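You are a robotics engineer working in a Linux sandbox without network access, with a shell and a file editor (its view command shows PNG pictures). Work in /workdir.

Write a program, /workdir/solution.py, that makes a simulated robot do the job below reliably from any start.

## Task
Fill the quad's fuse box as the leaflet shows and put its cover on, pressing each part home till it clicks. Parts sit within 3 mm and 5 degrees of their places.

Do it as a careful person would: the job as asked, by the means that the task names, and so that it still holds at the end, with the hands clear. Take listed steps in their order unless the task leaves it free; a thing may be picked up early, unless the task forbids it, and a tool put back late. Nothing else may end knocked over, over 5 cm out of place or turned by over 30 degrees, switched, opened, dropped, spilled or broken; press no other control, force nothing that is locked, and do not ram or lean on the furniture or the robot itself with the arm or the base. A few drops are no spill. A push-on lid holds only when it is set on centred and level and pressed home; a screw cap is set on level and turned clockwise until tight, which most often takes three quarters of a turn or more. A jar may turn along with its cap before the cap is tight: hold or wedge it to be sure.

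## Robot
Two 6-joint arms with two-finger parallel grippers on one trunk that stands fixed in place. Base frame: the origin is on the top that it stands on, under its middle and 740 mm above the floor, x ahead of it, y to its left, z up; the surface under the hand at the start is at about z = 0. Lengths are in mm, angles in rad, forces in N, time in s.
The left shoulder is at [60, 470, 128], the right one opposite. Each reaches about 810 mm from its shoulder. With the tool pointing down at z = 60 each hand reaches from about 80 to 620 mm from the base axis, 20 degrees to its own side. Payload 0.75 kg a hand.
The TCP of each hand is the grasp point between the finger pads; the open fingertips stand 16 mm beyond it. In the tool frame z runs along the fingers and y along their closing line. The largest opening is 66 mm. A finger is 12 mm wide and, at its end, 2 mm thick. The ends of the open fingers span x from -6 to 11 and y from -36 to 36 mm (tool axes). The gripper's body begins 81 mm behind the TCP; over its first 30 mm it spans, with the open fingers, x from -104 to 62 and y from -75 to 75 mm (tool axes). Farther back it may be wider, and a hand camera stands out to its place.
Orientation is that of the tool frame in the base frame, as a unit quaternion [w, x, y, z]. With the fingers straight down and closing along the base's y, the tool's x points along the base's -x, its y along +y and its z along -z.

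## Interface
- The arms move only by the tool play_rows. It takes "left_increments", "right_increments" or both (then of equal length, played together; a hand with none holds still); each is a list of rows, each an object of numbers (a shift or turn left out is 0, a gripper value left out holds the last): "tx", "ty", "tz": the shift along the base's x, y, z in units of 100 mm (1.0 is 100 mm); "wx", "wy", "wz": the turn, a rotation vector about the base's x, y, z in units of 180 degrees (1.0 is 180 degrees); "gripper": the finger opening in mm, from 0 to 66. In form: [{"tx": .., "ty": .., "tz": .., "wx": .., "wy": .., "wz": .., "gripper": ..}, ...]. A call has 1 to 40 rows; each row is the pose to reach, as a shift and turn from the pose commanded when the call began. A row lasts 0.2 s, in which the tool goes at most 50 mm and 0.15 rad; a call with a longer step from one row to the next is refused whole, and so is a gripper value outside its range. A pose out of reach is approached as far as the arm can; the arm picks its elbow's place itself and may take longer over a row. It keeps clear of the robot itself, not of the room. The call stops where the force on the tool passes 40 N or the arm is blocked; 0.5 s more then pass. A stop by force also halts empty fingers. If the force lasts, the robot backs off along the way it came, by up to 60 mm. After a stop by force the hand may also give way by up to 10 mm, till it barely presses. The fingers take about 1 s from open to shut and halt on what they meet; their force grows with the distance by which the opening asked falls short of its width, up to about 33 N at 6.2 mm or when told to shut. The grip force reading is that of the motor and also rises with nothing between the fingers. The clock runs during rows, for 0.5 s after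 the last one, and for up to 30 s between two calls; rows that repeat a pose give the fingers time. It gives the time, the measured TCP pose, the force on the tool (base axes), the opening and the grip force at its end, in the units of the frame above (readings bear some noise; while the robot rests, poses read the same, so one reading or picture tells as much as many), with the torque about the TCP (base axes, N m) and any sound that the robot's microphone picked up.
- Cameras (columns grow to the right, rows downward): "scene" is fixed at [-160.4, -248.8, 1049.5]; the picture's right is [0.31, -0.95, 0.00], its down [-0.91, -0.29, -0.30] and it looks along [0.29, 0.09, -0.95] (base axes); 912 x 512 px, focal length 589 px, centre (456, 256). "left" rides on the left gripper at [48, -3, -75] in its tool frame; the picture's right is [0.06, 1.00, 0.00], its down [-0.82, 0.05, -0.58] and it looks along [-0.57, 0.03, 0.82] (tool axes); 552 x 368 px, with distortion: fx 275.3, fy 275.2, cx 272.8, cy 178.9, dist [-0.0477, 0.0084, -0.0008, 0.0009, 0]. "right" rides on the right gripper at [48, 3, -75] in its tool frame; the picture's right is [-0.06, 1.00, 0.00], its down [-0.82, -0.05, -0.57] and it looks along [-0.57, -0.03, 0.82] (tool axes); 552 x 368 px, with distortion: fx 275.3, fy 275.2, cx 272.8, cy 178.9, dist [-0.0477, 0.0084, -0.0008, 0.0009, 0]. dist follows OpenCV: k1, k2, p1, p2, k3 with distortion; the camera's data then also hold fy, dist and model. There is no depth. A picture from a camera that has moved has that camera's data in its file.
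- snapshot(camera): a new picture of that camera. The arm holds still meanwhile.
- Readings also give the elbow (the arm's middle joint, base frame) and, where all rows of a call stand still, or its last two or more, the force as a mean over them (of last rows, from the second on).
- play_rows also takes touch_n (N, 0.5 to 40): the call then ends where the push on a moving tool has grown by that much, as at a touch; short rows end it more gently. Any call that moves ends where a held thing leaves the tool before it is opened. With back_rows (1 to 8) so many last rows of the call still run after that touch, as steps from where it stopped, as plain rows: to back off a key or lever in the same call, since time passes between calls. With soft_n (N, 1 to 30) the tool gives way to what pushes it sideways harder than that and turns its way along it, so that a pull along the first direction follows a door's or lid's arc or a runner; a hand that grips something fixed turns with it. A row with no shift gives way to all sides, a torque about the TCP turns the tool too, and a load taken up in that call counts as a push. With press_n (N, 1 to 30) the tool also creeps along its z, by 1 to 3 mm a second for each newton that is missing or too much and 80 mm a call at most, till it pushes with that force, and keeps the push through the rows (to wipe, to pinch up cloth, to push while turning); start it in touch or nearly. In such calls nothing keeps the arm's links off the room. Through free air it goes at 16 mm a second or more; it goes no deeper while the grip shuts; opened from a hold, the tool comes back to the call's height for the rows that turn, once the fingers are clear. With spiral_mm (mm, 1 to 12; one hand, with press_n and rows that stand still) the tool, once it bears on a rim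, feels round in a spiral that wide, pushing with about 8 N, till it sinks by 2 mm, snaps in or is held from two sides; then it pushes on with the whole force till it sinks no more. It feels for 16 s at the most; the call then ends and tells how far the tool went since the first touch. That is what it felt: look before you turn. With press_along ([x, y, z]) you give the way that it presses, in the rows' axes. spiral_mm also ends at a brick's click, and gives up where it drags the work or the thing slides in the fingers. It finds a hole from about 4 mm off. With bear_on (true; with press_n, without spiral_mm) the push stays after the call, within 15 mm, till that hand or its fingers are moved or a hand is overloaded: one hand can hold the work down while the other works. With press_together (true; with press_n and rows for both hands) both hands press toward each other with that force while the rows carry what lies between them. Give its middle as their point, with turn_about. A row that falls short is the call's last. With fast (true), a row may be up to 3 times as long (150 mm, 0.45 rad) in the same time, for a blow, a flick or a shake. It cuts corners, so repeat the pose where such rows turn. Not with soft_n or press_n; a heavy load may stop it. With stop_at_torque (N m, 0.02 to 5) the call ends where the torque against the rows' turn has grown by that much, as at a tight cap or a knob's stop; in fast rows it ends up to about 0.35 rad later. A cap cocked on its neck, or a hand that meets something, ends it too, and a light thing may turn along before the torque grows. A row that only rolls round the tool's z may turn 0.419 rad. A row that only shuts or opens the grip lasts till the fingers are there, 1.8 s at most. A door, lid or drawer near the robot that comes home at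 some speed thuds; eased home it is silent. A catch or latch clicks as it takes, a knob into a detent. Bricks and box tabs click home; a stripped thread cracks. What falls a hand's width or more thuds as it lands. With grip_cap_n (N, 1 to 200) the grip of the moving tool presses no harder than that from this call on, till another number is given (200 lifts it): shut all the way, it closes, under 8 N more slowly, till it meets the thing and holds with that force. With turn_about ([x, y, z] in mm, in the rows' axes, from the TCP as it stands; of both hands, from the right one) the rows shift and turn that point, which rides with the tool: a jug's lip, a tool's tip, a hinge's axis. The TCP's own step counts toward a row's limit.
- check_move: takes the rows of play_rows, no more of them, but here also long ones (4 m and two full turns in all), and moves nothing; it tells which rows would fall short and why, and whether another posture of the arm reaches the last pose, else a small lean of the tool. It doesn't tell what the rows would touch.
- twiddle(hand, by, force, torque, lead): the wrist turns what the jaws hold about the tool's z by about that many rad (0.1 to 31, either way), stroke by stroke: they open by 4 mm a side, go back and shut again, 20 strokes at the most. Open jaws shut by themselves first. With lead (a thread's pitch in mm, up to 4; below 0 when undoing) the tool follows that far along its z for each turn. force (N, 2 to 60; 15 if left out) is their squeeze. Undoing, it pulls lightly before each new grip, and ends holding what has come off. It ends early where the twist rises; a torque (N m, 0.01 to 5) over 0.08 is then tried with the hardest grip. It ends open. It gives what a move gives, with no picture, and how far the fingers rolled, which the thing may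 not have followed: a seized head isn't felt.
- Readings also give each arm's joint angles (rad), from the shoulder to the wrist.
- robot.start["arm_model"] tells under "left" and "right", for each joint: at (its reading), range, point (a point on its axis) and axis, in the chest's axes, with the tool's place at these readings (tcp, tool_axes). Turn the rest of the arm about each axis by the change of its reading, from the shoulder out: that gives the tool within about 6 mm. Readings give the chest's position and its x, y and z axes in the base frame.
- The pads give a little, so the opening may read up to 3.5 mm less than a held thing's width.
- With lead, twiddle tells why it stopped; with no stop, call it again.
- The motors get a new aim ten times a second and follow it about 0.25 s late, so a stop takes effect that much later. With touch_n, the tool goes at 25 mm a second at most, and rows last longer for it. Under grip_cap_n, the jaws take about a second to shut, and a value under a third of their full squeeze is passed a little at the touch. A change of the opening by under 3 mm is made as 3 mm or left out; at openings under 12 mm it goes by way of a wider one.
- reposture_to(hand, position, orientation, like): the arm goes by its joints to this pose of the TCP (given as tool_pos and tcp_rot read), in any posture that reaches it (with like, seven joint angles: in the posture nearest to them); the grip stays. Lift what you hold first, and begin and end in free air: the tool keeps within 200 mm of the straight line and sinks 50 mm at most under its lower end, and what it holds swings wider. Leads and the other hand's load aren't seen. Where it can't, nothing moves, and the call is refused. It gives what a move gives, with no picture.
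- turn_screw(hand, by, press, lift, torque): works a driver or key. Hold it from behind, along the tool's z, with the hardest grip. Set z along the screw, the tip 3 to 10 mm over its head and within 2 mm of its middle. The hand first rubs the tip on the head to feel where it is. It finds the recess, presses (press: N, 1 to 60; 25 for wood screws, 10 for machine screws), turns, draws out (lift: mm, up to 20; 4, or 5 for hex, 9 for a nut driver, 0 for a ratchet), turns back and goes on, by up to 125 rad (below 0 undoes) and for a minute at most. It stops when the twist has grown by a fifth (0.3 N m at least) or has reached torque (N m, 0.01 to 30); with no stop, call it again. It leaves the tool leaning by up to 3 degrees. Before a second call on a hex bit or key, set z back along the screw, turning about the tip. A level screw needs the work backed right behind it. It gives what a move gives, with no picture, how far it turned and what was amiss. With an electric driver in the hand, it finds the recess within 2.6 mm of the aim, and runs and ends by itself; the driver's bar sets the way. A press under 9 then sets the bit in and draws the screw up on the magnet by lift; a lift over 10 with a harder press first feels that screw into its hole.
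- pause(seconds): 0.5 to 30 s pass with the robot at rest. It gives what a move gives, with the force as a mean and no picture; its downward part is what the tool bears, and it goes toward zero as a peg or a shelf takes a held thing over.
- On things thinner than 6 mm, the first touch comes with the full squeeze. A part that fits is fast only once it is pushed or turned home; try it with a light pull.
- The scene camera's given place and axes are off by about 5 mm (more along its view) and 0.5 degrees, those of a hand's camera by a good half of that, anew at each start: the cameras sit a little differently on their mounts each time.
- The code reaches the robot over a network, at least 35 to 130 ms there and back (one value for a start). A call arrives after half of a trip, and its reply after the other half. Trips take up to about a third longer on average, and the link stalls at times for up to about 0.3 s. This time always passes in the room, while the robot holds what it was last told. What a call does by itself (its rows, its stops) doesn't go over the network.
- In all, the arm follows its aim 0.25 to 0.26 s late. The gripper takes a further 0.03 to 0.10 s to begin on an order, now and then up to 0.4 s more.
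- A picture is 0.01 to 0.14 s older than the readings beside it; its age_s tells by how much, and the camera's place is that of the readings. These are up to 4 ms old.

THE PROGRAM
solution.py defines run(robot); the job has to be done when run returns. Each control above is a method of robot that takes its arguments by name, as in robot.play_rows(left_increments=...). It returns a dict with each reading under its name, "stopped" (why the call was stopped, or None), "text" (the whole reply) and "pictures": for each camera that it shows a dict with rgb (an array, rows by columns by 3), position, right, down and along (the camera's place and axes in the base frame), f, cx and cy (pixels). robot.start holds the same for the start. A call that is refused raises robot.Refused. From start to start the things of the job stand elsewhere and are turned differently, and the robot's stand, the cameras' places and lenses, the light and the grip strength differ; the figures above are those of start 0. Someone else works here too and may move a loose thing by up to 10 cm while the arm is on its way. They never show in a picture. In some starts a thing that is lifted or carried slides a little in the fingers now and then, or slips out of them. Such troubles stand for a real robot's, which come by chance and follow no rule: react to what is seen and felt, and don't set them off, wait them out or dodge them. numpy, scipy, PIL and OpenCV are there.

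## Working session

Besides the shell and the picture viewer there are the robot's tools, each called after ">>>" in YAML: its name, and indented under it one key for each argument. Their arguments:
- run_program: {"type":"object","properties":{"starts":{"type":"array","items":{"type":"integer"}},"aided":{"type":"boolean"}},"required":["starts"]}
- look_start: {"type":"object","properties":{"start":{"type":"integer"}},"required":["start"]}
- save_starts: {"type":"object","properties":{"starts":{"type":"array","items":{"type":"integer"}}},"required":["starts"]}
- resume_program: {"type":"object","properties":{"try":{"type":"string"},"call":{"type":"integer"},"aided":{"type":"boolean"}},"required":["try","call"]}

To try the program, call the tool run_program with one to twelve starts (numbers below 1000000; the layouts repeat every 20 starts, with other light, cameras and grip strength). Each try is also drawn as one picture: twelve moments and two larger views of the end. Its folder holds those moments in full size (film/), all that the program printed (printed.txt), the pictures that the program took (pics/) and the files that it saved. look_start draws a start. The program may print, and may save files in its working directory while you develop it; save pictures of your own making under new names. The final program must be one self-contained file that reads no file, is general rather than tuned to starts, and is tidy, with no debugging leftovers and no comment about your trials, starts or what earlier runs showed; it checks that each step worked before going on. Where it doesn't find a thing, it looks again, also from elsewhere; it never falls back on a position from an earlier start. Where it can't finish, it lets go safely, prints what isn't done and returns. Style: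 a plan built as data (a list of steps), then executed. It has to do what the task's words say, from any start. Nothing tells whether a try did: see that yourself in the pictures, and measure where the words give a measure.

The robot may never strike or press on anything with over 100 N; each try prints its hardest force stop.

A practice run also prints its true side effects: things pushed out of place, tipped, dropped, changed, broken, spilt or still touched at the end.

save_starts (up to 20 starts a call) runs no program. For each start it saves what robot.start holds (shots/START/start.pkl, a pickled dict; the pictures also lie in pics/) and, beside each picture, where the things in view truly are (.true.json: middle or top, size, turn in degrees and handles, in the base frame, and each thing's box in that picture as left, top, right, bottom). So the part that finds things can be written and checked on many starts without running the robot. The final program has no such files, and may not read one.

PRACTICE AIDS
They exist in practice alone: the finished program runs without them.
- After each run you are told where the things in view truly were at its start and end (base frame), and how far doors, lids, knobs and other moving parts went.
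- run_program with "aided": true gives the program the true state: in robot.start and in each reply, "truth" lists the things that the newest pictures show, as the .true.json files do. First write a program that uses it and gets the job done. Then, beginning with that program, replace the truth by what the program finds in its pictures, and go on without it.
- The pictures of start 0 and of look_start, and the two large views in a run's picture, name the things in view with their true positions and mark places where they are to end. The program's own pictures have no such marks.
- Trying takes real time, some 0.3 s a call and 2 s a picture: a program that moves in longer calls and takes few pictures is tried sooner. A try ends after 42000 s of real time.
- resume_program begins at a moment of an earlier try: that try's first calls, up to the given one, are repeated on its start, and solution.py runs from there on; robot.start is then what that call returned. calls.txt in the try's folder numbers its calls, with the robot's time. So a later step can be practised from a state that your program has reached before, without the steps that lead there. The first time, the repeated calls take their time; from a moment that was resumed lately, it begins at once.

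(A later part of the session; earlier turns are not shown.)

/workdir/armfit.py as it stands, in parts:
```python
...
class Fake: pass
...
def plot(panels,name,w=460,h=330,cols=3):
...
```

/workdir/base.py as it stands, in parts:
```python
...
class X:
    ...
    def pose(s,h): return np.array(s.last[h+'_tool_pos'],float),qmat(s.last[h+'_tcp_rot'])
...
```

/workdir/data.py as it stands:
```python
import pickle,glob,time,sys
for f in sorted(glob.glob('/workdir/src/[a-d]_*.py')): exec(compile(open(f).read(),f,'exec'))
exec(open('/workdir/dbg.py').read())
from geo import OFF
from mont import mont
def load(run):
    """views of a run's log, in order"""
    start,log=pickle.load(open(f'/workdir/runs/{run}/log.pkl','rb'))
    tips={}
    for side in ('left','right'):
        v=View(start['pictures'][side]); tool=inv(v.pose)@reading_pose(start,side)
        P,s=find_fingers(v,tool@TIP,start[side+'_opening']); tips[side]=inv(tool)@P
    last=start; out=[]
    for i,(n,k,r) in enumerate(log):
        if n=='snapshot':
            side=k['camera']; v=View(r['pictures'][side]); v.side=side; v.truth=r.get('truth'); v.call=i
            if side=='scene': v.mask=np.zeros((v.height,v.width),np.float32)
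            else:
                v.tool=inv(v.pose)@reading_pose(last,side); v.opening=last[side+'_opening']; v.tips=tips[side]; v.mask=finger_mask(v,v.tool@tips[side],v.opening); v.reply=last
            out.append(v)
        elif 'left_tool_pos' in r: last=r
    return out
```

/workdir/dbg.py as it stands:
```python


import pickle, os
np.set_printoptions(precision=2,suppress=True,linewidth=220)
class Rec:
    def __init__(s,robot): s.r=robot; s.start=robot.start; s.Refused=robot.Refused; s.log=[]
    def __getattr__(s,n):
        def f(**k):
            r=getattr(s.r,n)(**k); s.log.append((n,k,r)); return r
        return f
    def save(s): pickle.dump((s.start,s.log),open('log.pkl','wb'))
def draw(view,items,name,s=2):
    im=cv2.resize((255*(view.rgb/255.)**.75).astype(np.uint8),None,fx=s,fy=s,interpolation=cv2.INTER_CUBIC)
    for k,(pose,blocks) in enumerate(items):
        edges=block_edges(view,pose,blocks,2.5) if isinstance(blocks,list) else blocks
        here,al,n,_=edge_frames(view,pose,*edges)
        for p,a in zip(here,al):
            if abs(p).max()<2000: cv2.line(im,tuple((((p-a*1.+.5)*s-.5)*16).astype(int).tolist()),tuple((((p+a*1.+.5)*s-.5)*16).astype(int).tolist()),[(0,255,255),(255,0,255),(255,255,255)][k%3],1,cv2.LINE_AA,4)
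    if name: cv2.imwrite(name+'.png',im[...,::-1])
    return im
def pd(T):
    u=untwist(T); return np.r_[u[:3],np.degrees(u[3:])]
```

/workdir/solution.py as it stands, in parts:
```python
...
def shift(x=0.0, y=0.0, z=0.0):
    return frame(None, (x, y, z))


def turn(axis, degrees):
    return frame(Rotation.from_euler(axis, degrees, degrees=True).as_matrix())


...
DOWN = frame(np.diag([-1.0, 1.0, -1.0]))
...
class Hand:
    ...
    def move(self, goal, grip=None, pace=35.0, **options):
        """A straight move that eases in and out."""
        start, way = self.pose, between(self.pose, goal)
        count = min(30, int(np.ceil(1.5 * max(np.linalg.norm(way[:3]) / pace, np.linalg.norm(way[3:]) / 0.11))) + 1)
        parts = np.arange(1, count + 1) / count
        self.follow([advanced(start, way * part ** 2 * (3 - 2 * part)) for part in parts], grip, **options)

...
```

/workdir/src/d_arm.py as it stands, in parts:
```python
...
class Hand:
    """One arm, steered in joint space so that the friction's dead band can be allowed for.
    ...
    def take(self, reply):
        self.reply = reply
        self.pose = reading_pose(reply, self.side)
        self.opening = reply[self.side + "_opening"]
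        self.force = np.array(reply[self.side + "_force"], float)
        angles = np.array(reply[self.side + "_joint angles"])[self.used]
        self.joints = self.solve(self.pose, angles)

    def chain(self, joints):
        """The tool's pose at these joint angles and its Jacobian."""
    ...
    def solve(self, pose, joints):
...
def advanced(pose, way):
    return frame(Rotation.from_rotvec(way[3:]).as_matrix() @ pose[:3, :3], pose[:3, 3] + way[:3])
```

```bash
cd /workdir && sed -E 's/stopped in row.*//; s/ +/ /g' runs/008_start2/printed.txt | head -62 | cut -c1-150
```

```text
== green press
 hover [ 0.4 0.7 17.3 -0.1 -0.3 0.2] [ 0. -7.2 -0.9] [([129.0, -100.0, 55.0], 1)] 
 press{'press_n': 4, 'spiral_mm': 4} [-0.2 -0.7 0.6 -2.2 -0.4 -0.3] [-0.5 -1.4 3.9] snap [([128.0, -101.0, 38.0], 1)] 
 seen [ 0.3 0. 0.4 -1.3 -0.4 -0.2] [-0.5 -1.4 3.9] snap [([128.0, -101.0, 38.0], 1)] 
 press{'press_n': 20} [ 0.2 -3.6 0.1 -3.5 -0.6 -0.4] [-1.4 12.2 22.8] [([129.0, -102.0, 38.0], 5)] 
 pull [ 0.2 -3.6 0.1 -3.5 -0.6 -0.4] [-0.4 4.4 9.5] [([129.0, -102.0, 38.0], 5)] 
 pull [ 0.2 -3.6 0.1 -3.5 -0.6 -0.4] [-1.5 6.9 4.2] [([129.0, -102.0, 38.0], 5)] 
 pull [ 0.2 -3.6 0.1 -3.5 -0.6 -0.4] [-0.9 4.1 4. ] [([129.0, -102.0, 38.0], 5)] 
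 pull [ 0.2 -3.5 0. -3.5 -0.6 -0.4] [-1.6 4.4 -0.9] [([129.0, -102.0, 38.0], 5)] 
 pull [ 0.2 -3.5 0. -3.4 -0.6 -0.4] [ 0.1 1.6 -2.4] [([129.0, -102.0, 38.0], 5)] 
 pull [ 0.2 -3.3 0. -3.3 -0.6 -0.4] [-0.3 0.7 -4. ] [([129.0, -102.0, 38.0], 5)] 
 open [ 0.3 -3.9 0.2 -3.5 -0.6 -0.4] [ 0.4 -1.5 0.8] [([129.0, -101.0, 38.0], 0)] 
== orange spiral18
 hover [-0.2 1.7 14.6 0.1 0.1 -0.2] [ 1. -6.5 -0.3] [([128.0, -81.0, 52.0], 1)] 
 press{'press_n': 18, 'spiral_mm': 4} [ 0.2 -0.4 3.1 -3. 0.2 -0.5] [-3.2 1.8 4.1] [([129.0, -82.0, 41.0], 2)] 
 pull [ 0.2 -0.4 3.1 -3. 0.2 -0.6] [-4. -3.5 -2.8] [([129.0, -82.0, 41.0], 2)] 
 pull [ 0.2 -0.3 3.1 -2.9 0.2 -0.6] [-3.3 -4.9 -8.2] [([129.0, -82.0, 41.0], 2)] 
 push [ 0.2 -0.3 3.1 -2.9 0.2 -0.6] [-2.3 -7.7 -1.2] [([129.0, -82.0, 42.0], 2)] 
 push [ 0.2 -0.4 3.1 -2.9 0.1 -0.6] [-2.1 -3.8 3.2] [([129.0, -82.0, 42.0], 2)] 
 push [ 0.2 -0.4 3.1 -3.1 0.1 -0.6] [-2.5 -1.2 8.3] [([129.0, -82.0, 42.0], 2)] 
 push [ 0.2 -0.4 3.1 -3.3 0.1 -0.6] [-3. 2.3 11.1] [([129.0, -82.0, 41.0], 2)] 
 push [ 0.3 -0.4 3.2 -3.4 -0. -0.5] [-2.6 3. 12.2] [([129.0, -82.0, 41.0], 2)] 
 push [ 0.2 -0.8 3.1 -3.6 -0. -0.6] [-3.5 6.1 14. ] [([129.0, -83.0, 41.0], 2)] 
 push [ 0.3 -1.8 3.2 -4. -0.1 -0.6] [-4.2 4. 16.5] [([129.0, -83.0, 41.0], 0)] 
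 push [ 0.3 -2.6 2.9 -4.3 -0.1 -0.7] [-3.3 6.1 16.6] [([129.0, -84.0, 41.0], 2)] 
 push [ 0.1 -3.5 2.7 -4.7 -0.2 -0.6] [-4.4 5.2 19.5] [([129.0, -84.0, 41.0], 3)] 
 push [ 0. -3.6 2.7 -5. -0.1 -0.7] [-5.5 6.3 19.9] [([129.0, -84.0, 41.0], 3)] 
 open [ 4. -2.1 -6.1 -4.3 -0.4 -0.6] [-2.1 2.3 11.5] [([129.0, -83.0, 41.0], 0)] 
== blue spiral6
 hover [ 1. 2.4 15.3 0. 0.2 -0.4] [ 0.8 -6.3 0. ] [([129.0, -62.0, 53.0], 1)] 
 press{'press_n': 6, 'spiral_mm': 4} [ 0.5 -0.6 5.2 -2.1 -0. -0.1] [-0.5 1.1 -0.4] [([129.0, -64.0, 43.0], 2)] 
 seen [ 0.4 0.7 6.2 -3. 0.4 -0.4] [-0.5 1.1 -0.4] [([129.0, -64.0, 43.0], 2)] 
 push [ 0.4 0.7 6.2 -3. 0.4 -0.4] [-0.1 1. 4.1] [([129.0, -65.0, 43.0], 2)] 
 push [ 0.3 0.7 6.1 -3. 0.4 -0.4] [-0.2 3.9 7.9] [([129.0, -65.0, 43.0], 2)] 
 push [ 0. 0.5 5.1 -3.2 0.5 -0.3] [ 0.2 2.4 10.4] [([129.0, -65.0, 42.0], 1)] 
 push [ 0. -0.1 4.8 -3.5 0.4 -0.4] [-0.9 4.4 11. ] [([129.0, -65.0, 42.0], 0)] 
 push [-0.1 -1. 3.9 -3.8 0.4 -0.5] [-1. 4.5 10.9] [([129.0, -65.0, 41.0], 1)] 
 push [-0. -0.8 1.9 -3.9 0.4 -0.6] [-0.6 4.8 11.4] [([129.0, -65.0, 39.0], 1)] 
 push [-0.2 -0.9 1.5 -4. 0.3 -0.5] [ 0.4 4.9 11.7] snap [([129.0, -65.0, 38.0], 1)] 
 pull [-0.3 -0.9 1.7 -3.9 0.2 -0.5] [ 0.7 -0.5 -11.6] [([129.0, -65.0, 38.0], 1)] 
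 open [ 0. -2.2 2.4 -4.3 0.1 -0.5] [-0.5 0.2 -2.7] [([129.0, -65.0, 39.0], 0)] 
== yellow tilt4
 hover [ 0.9 1. 16.4 -4.1 -0.3 0.3] [ 0.7 -6.2 -0.7] [([129.0, -46.0, 54.0], 4)] 
 press{'press_n': 4, 'spiral_mm': 4} [-0.1 -1.7 5.6 -6.2 -0.2 -0.3] [0.2 2.1 1.2] [([129.0, -47.0, 43.0], 1)] 
 seen [ 0.4 0.2 5.9 -1.6 -0.2 0.1] [0.2 2.1 1.2] [([129.0, -47.0, 43.0], 1)] 
 push [ 0.4 0.2 5.9 -1.6 -0.2 0.1] [-0.4 1.7 2.9] [([129.0, -47.0, 43.0], 1)] 
 push [ 0.4 -0.3 5.8 -1.7 -0.1 0.1] [-0.4 4.8 8.3] [([129.0, -47.0, 43.0], 0)] 
 push [ 0.5 -1.5 5.4 -2.3 -0.1 0.2] [-0.4 3.7 10.6] [([129.0, -48.0, 43.0], 2)] 
 push [ 0.5 -2.2 5.1 -2.6 -0.2 0.1] [ 0.2 3.1 13.4] [([129.0, -48.0, 42.0], 3)] 
 push [ 0.5 -2.6 4.9 -2.9 -0.2 0.1] [-1. 4.9 13.2] [([129.0, -48.0, 42.0], 4)] 
 push [ 0.4 -3.6 4.7 -3.3 -0.3 0.2] [-1.7 4.7 14.6] [([129.0, -49.0, 42.0], 6)] 
 push [ 0.4 -4. 4.5 -3.5 -0.4 0.2] [-0.7 6.3 17.4] [([129.0, -49.0, 42.0], 6)] 
 push [ 0.4 -4.3 4.5 -3.8 -0.3 0.1] [-0.3 8.3 19.9] [([129.0, -49.0, 42.0], 7)] 
 push [ 0.2 -4.7 4.3 -4. -0.4 0.1] [-1. 10.8 23. ] [([129.0, -49.0, 42.0], 7)] 
 pull [ 0.2 -4.3 4.7 -3.8 -0.5 0.2] [ 0. 1.6 -1.5] [([129.0, -49.0, 42.0], 6)] 
 pull [ 0.2 -4.2 4.7 -3.8 -0.5 0.2] [ 1.3 -2.4 -3.2] [([129.0, -49.0, 42.0], 6)] 
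 pull [ 0.2 -4.2 4.7 -3.8 -0.5 0.2] [-0.2 -1.4 -6.3] [([129.0, -49.0, 42.0], 6)] 
 open [ 0.7 -3.9 4.6 -3.8 -0.4 0.3] [ 0.9 -0.2 1.2] [([129.0, -47.0, 43.0], 0)] 
== red tilt7
 hover [-0.1 2.3 12.4 -6.1 -0.3 0.4] [-0.5 4.5 -1. ] [([129.0, -24.0, 58.0], 4)] 
 press{'press_n': 4, 'spiral_mm': 4} [-1.1 -2.6 -2.9 -6.7 0.2 0. ] [-0.1 1.3 0.7] [([129.0, -28.0, 42.0], 5)] 
 seen [-0.9 -2. -2.2 -8. 0.4 0.1] [-0.1 1.3 0.7] [([129.0, -28.0, 42.0], 5)] 
```

```bash
cd /workdir && cat > armfit2.py <<'EOF'
from armfit import *
def series2(run,side):
    st,log=pickle.load(open(f'runs/{run}/log.pkl','rb')); r=Fake(); r.start=st; h=Hand(r,side)
    cmd=h.pose.copy(); qc=h.joints.copy(); out=[]
    for n,k,rep in log:
        if n!='play_rows': continue
        rows=k.get(side+'_increments')
        if not rows: continue
        if rep['stopped'] or 'press_n' in k: break
        path=[]
        for row in rows:
            w=np.array([row.get(a,0) for a in ('tx','ty','tz','wx','wy','wz')])*([100]*3+[np.pi]*3)
            c=advanced(cmd,w); qc=h.solve(c,qc); path.append(qc)
        cmd=c; h.take(rep)
        J=h.chain(h.joints)[1]; tau=J[:3].T@h.force/1000+J[3:].T@np.array(rep[side+'_torque'])
        out.append(dict(q=h.joints,path=np.array(path),tau=tau,f=h.force,J=J,raw=np.array(rep[side+'_joint angles'])[h.used]))
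    return out
def playop(S,j,b):
    p=S[0]['path'][0,j]; P=[];D=[]; d=0
    for s in S:
        for c in s['path'][:,j]:
            n=np.clip(p,c-b,c+b); d=np.sign(n-p) if n!=p else d; p=n
        P.append(p); D.append(d)
    return np.array(P),np.array(D)
if __name__=='__main__':
  for run,lo,hi in (('007_start2',26,None),('007_start12',26,None),('004_start0',26,52),('005_start12',26,200)):
    S=series2(run,'left'); q=np.array([s['q'] for s in S]); tau=np.array([s['tau'] for s in S]); R=[]; print(run,len(S),'raw-q sd',np.std(np.array([s['raw'] for s in S])[lo:hi]-q[lo:hi],0)*1000)
    for j in range(6):
        best=None
        for b in np.arange(0,30,.25)/1000:
            P,D=playop(S,j,b); A=np.c_[np.ones(len(S)),tau[:,j],D,q[:,j]-q[lo:hi,j].mean()][lo:hi]; y=((q[:,j]-P)*1000)[lo:hi]
            c=np.linalg.lstsq(A,y,rcond=None)[0]; r=y-A@c
            if best is None or r.std()<best[0]: best=(r.std(),b*1000,c,r)
        R.append(best[3]); print(f'  j{j+1} sd {best[0]:.2f} b {best[1]:.1f} off,compl,dir,slope',best[2],'ac',round(np.corrcoef(best[3][1:],best[3][:-1])[0,1],2))
    R=np.array(R).T; E=np.array([s['J']@r/1000 for s,r in zip(S[lo:hi],R)]); print('  tcp sd',E.std(0)[:3],np.degrees(E.std(0)[3:]))
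EOF
python3 armfit2.py
```

```text
007_start2 174 raw-q sd [0.71 0.9  1.46 1.16 1.56 1.32]
  j1 sd 0.00 b 10.0 off,compl,dir,slope [  -8.01    0.     -0.34 1000.  ] ac 0.85
  j2 sd 2.98 b 20.8 off,compl,dir,slope [ 2.61  1.25  0.43 97.36] ac 0.61
  j3 sd 5.32 b 5.8 off,compl,dir,slope [15.25  1.   -0.09  6.77] ac 0.64
  j4 sd 0.00 b 24.8 off,compl,dir,slope [  12.87   -0.    -12.87 1000.  ] ac 0.27
  j5 sd 4.22 b 4.2 off,compl,dir,slope [ 4.2  -0.74  0.91 29.54] ac 0.34
  j6 sd 0.00 b 22.0 off,compl,dir,slope [ -22.19   -0.     -0.01 1000.  ] ac 0.57
  tcp sd [0.11 0.79 1.31] [0.18 0.03 0.01]
007_start12 174 raw-q sd [0.66 0.87 1.49 1.53 1.58 1.6 ]
  j1 sd 0.34 b 11.8 off,compl,dir,slope [  -7.06    0.17   -0.55 1008.5 ] ac 0.83
  j2 sd 2.41 b 23.0 off,compl,dir,slope [12.42  0.8   0.25 74.68] ac 0.34
  j3 sd 5.05 b 5.5 off,compl,dir,slope [ 1.79  1.59  0.04 29.99] ac 0.15
  j4 sd 3.30 b 3.8 off,compl,dir,slope [ 29.83   0.03  -0.99 197.36] ac 0.35
  j5 sd 4.58 b 0.2 off,compl,dir,slope [ 21.73  -2.06  -2.5  -25.28] ac 0.11
  j6 sd 3.67 b 4.8 off,compl,dir,slope [-22.83  18.87   0.11 158.97] ac 0.41
  tcp sd [0.55 0.68 1.6 ] [0.19 0.14 0.16]
004_start0 86 raw-q sd [0.74 0.54 1.32 1.27 1.39 1.27]
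  j1 sd 0.00 b 10.0 off,compl,dir,slope [  -5.71    0.    -16.58 1000.  ] ac 0.16
  j2 sd 5.50 b 22.2 off,compl,dir,slope [-7.74  2.29  9.41  7.07] ac 0.22
  j3 sd 3.38 b 5.0 off,compl,dir,slope [10.52  1.49  1.16 -2.79] ac 0.12
  j4 sd 0.00 b 28.8 off,compl,dir,slope [  18.01   -0.     -7.65 1000.  ] ac 0.47
  j5 sd 3.40 b 0.2 off,compl,dir,slope [10.32  2.42 -3.6  -2.42] ac 0.24
  j6 sd 0.00 b 28.5 off,compl,dir,slope [ -23.43   -0.     -1.3  1000.  ] ac 0.76
  tcp sd [0.13 0.69 2.67] [0.29 0.06 0.02]
005_start12 185 raw-q sd [0.65 1.03 1.84 1.24 1.83 1.41]
  j1 sd 0.63 b 29.0 off,compl,dir,slope [ 143.11   -0.11 -132.95 1003.82] ac 0.95
  j2 sd 2.09 b 21.8 off,compl,dir,slope [13.59  0.93 -0.1  19.85] ac 0.34
  j3 sd 4.75 b 6.2 off,compl,dir,slope [-2.92  1.93  2.12 -9.92] ac 0.31
  j4 sd 2.99 b 2.0 off,compl,dir,slope [29.    6.97 -0.39 14.63] ac 0.26
  j5 sd 4.49 b 0.2 off,compl,dir,slope [25.15 -2.1  -3.21 31.8 ] ac 0.21
  j6 sd 3.58 b 4.0 off,compl,dir,slope [-20.69  12.83  -0.32   8.47] ac 0.33
  tcp sd [0.55 0.65 1.27] [0.17 0.14 0.16]
```

```bash
cd /workdir && cat > p8.py <<'EOF'
def run(robot):
    robot=Rec(robot)
    try: job(robot)
    finally: robot.save()
def job(robot):
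    L,R=Hand(robot,'left'),Hand(robot,'right')
    R.move(shift(250,-400,290)@DOWN)
    L.move(shift(150,-40,130)@turn('x',-15)@turn('z',-90)@DOWN)
    def rows(*ps): L.take(robot.play_rows(left_increments=[dict(tx=p[0]/100,ty=p[1]/100,tz=p[2]/100) for p in ps]))
    for i in range(10): rows(*[(0,0,z) for z in (10,20,30,30,25,20,15,10,5,0)])
    for i in range(10): rows((0,0,0),(0,0,0))
    for i in range(10): rows(*[(0,0,z) for z in (10,20,30,30,25,20,15,12,10,8,6,5,4,3,2,1.5,1,.5,0,0,0)])
    for d in ((0,0,-.5),(0,.5,0),(0,-.5,0),(.4,0,0),(-.4,0,0)):
        for i in range(24): rows(d)
EOF
cat src/[a-d]_*.py dbg.py p8.py > solution.py
```

```text
(no output)
```

>>> run_program:
  starts: [2]
  aided: true

```text
start 2: the program ran to its end; ended at 188 s after 152 calls; force stops 0; side effects: none; picture: runs/009_start2/film.png
truly, at the start (base frame, mm): yellow maxi fuse middle [128.0, 100.0, 23.0], turned -90.0 degrees; green maxi fuse middle [128.0, 220.0, 23.0], turned -90.0 degrees; orange maxi fuse middle [128.0, 60.0, 23.0], turned -90.0 degrees; red maxi fuse middle [128.0, 140.0, 23.0], turned -90.0 degrees; blue maxi fuse middle [128.0, 260.0, 23.0], turned -90.0 degrees; cube relay middle [103.0, -281.0, 26.0], turned -90.0 degrees; cube relay middle [103.0, -339.0, 26.0], turned -90.0 degrees; clear fuse cover middle [212.0, -307.0, 23.0], turned -95.0 degrees; fuse box leaflet middle [412.0, -336.0, 133.0], turned -76.0 degrees; white maxi fuse middle [128.0, 180.0, 23.0], turned -90.0 degrees; flashlight middle [438.0, 485.0, 22.0], turned -35.0 degrees
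truly, at the end (base frame, mm): yellow maxi fuse middle [128.0, 100.0, 23.0], turned -90.0 degrees; green maxi fuse middle [128.0, 220.0, 23.0], turned -90.0 degrees; red maxi fuse middle [128.0, 140.0, 23.0], turned -90.0 degrees; blue maxi fuse middle [128.0, 260.0, 23.0], turned -90.0 degrees; cube relay middle [103.0, -281.0, 26.0], turned -90.0 degrees; cube relay middle [103.0, -339.0, 26.0], turned -90.0 degrees; clear fuse cover middle [212.0, -307.0, 23.0], turned -95.0 degrees; white maxi fuse middle [128.0, 180.0, 23.0], turned -90.0 degrees; fuse box leaflet middle [412.0, -336.0, 133.0], turned -76.0 degrees
```

```bash
cd /workdir && cat > t3.py <<'EOF'
from armfit2 import *
run='009_start2'
S=series2(run,'left')[1:]
st,log=pickle.load(open(f'runs/{run}/log.pkl','rb')); rep=[r for n,k,r in log[2:]]
pos=np.array([r['left_tool_pos'] for r in rep]); pos-=pos[0]; n=np.arange(len(pos))
q=np.array([s['q'] for s in S]); c=np.array([s['path'][-1] for s in S]); raw=np.array([s['raw'] for s in S])
f=np.array([r['left_force'] for r in rep])
P=[('pos xyz',[(n,pos[:,k],1) for k in range(3)]),('force',[(n,f[:,k],1) for k in range(3)])]
P+=[(f'j{j+1} q,cmd,raw',[(n,(q[:,j]-q[0,j])*1000,1),(n,(c[:,j]-c[0,j])*1000,1),(n,(raw[:,j]-raw[0,j])*1000,1)]) for j in (0,1,2,4)]
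plot(P,'v/a.png',900,420,2)
EOF
python3 t3.py
```

```text
(no output)
```

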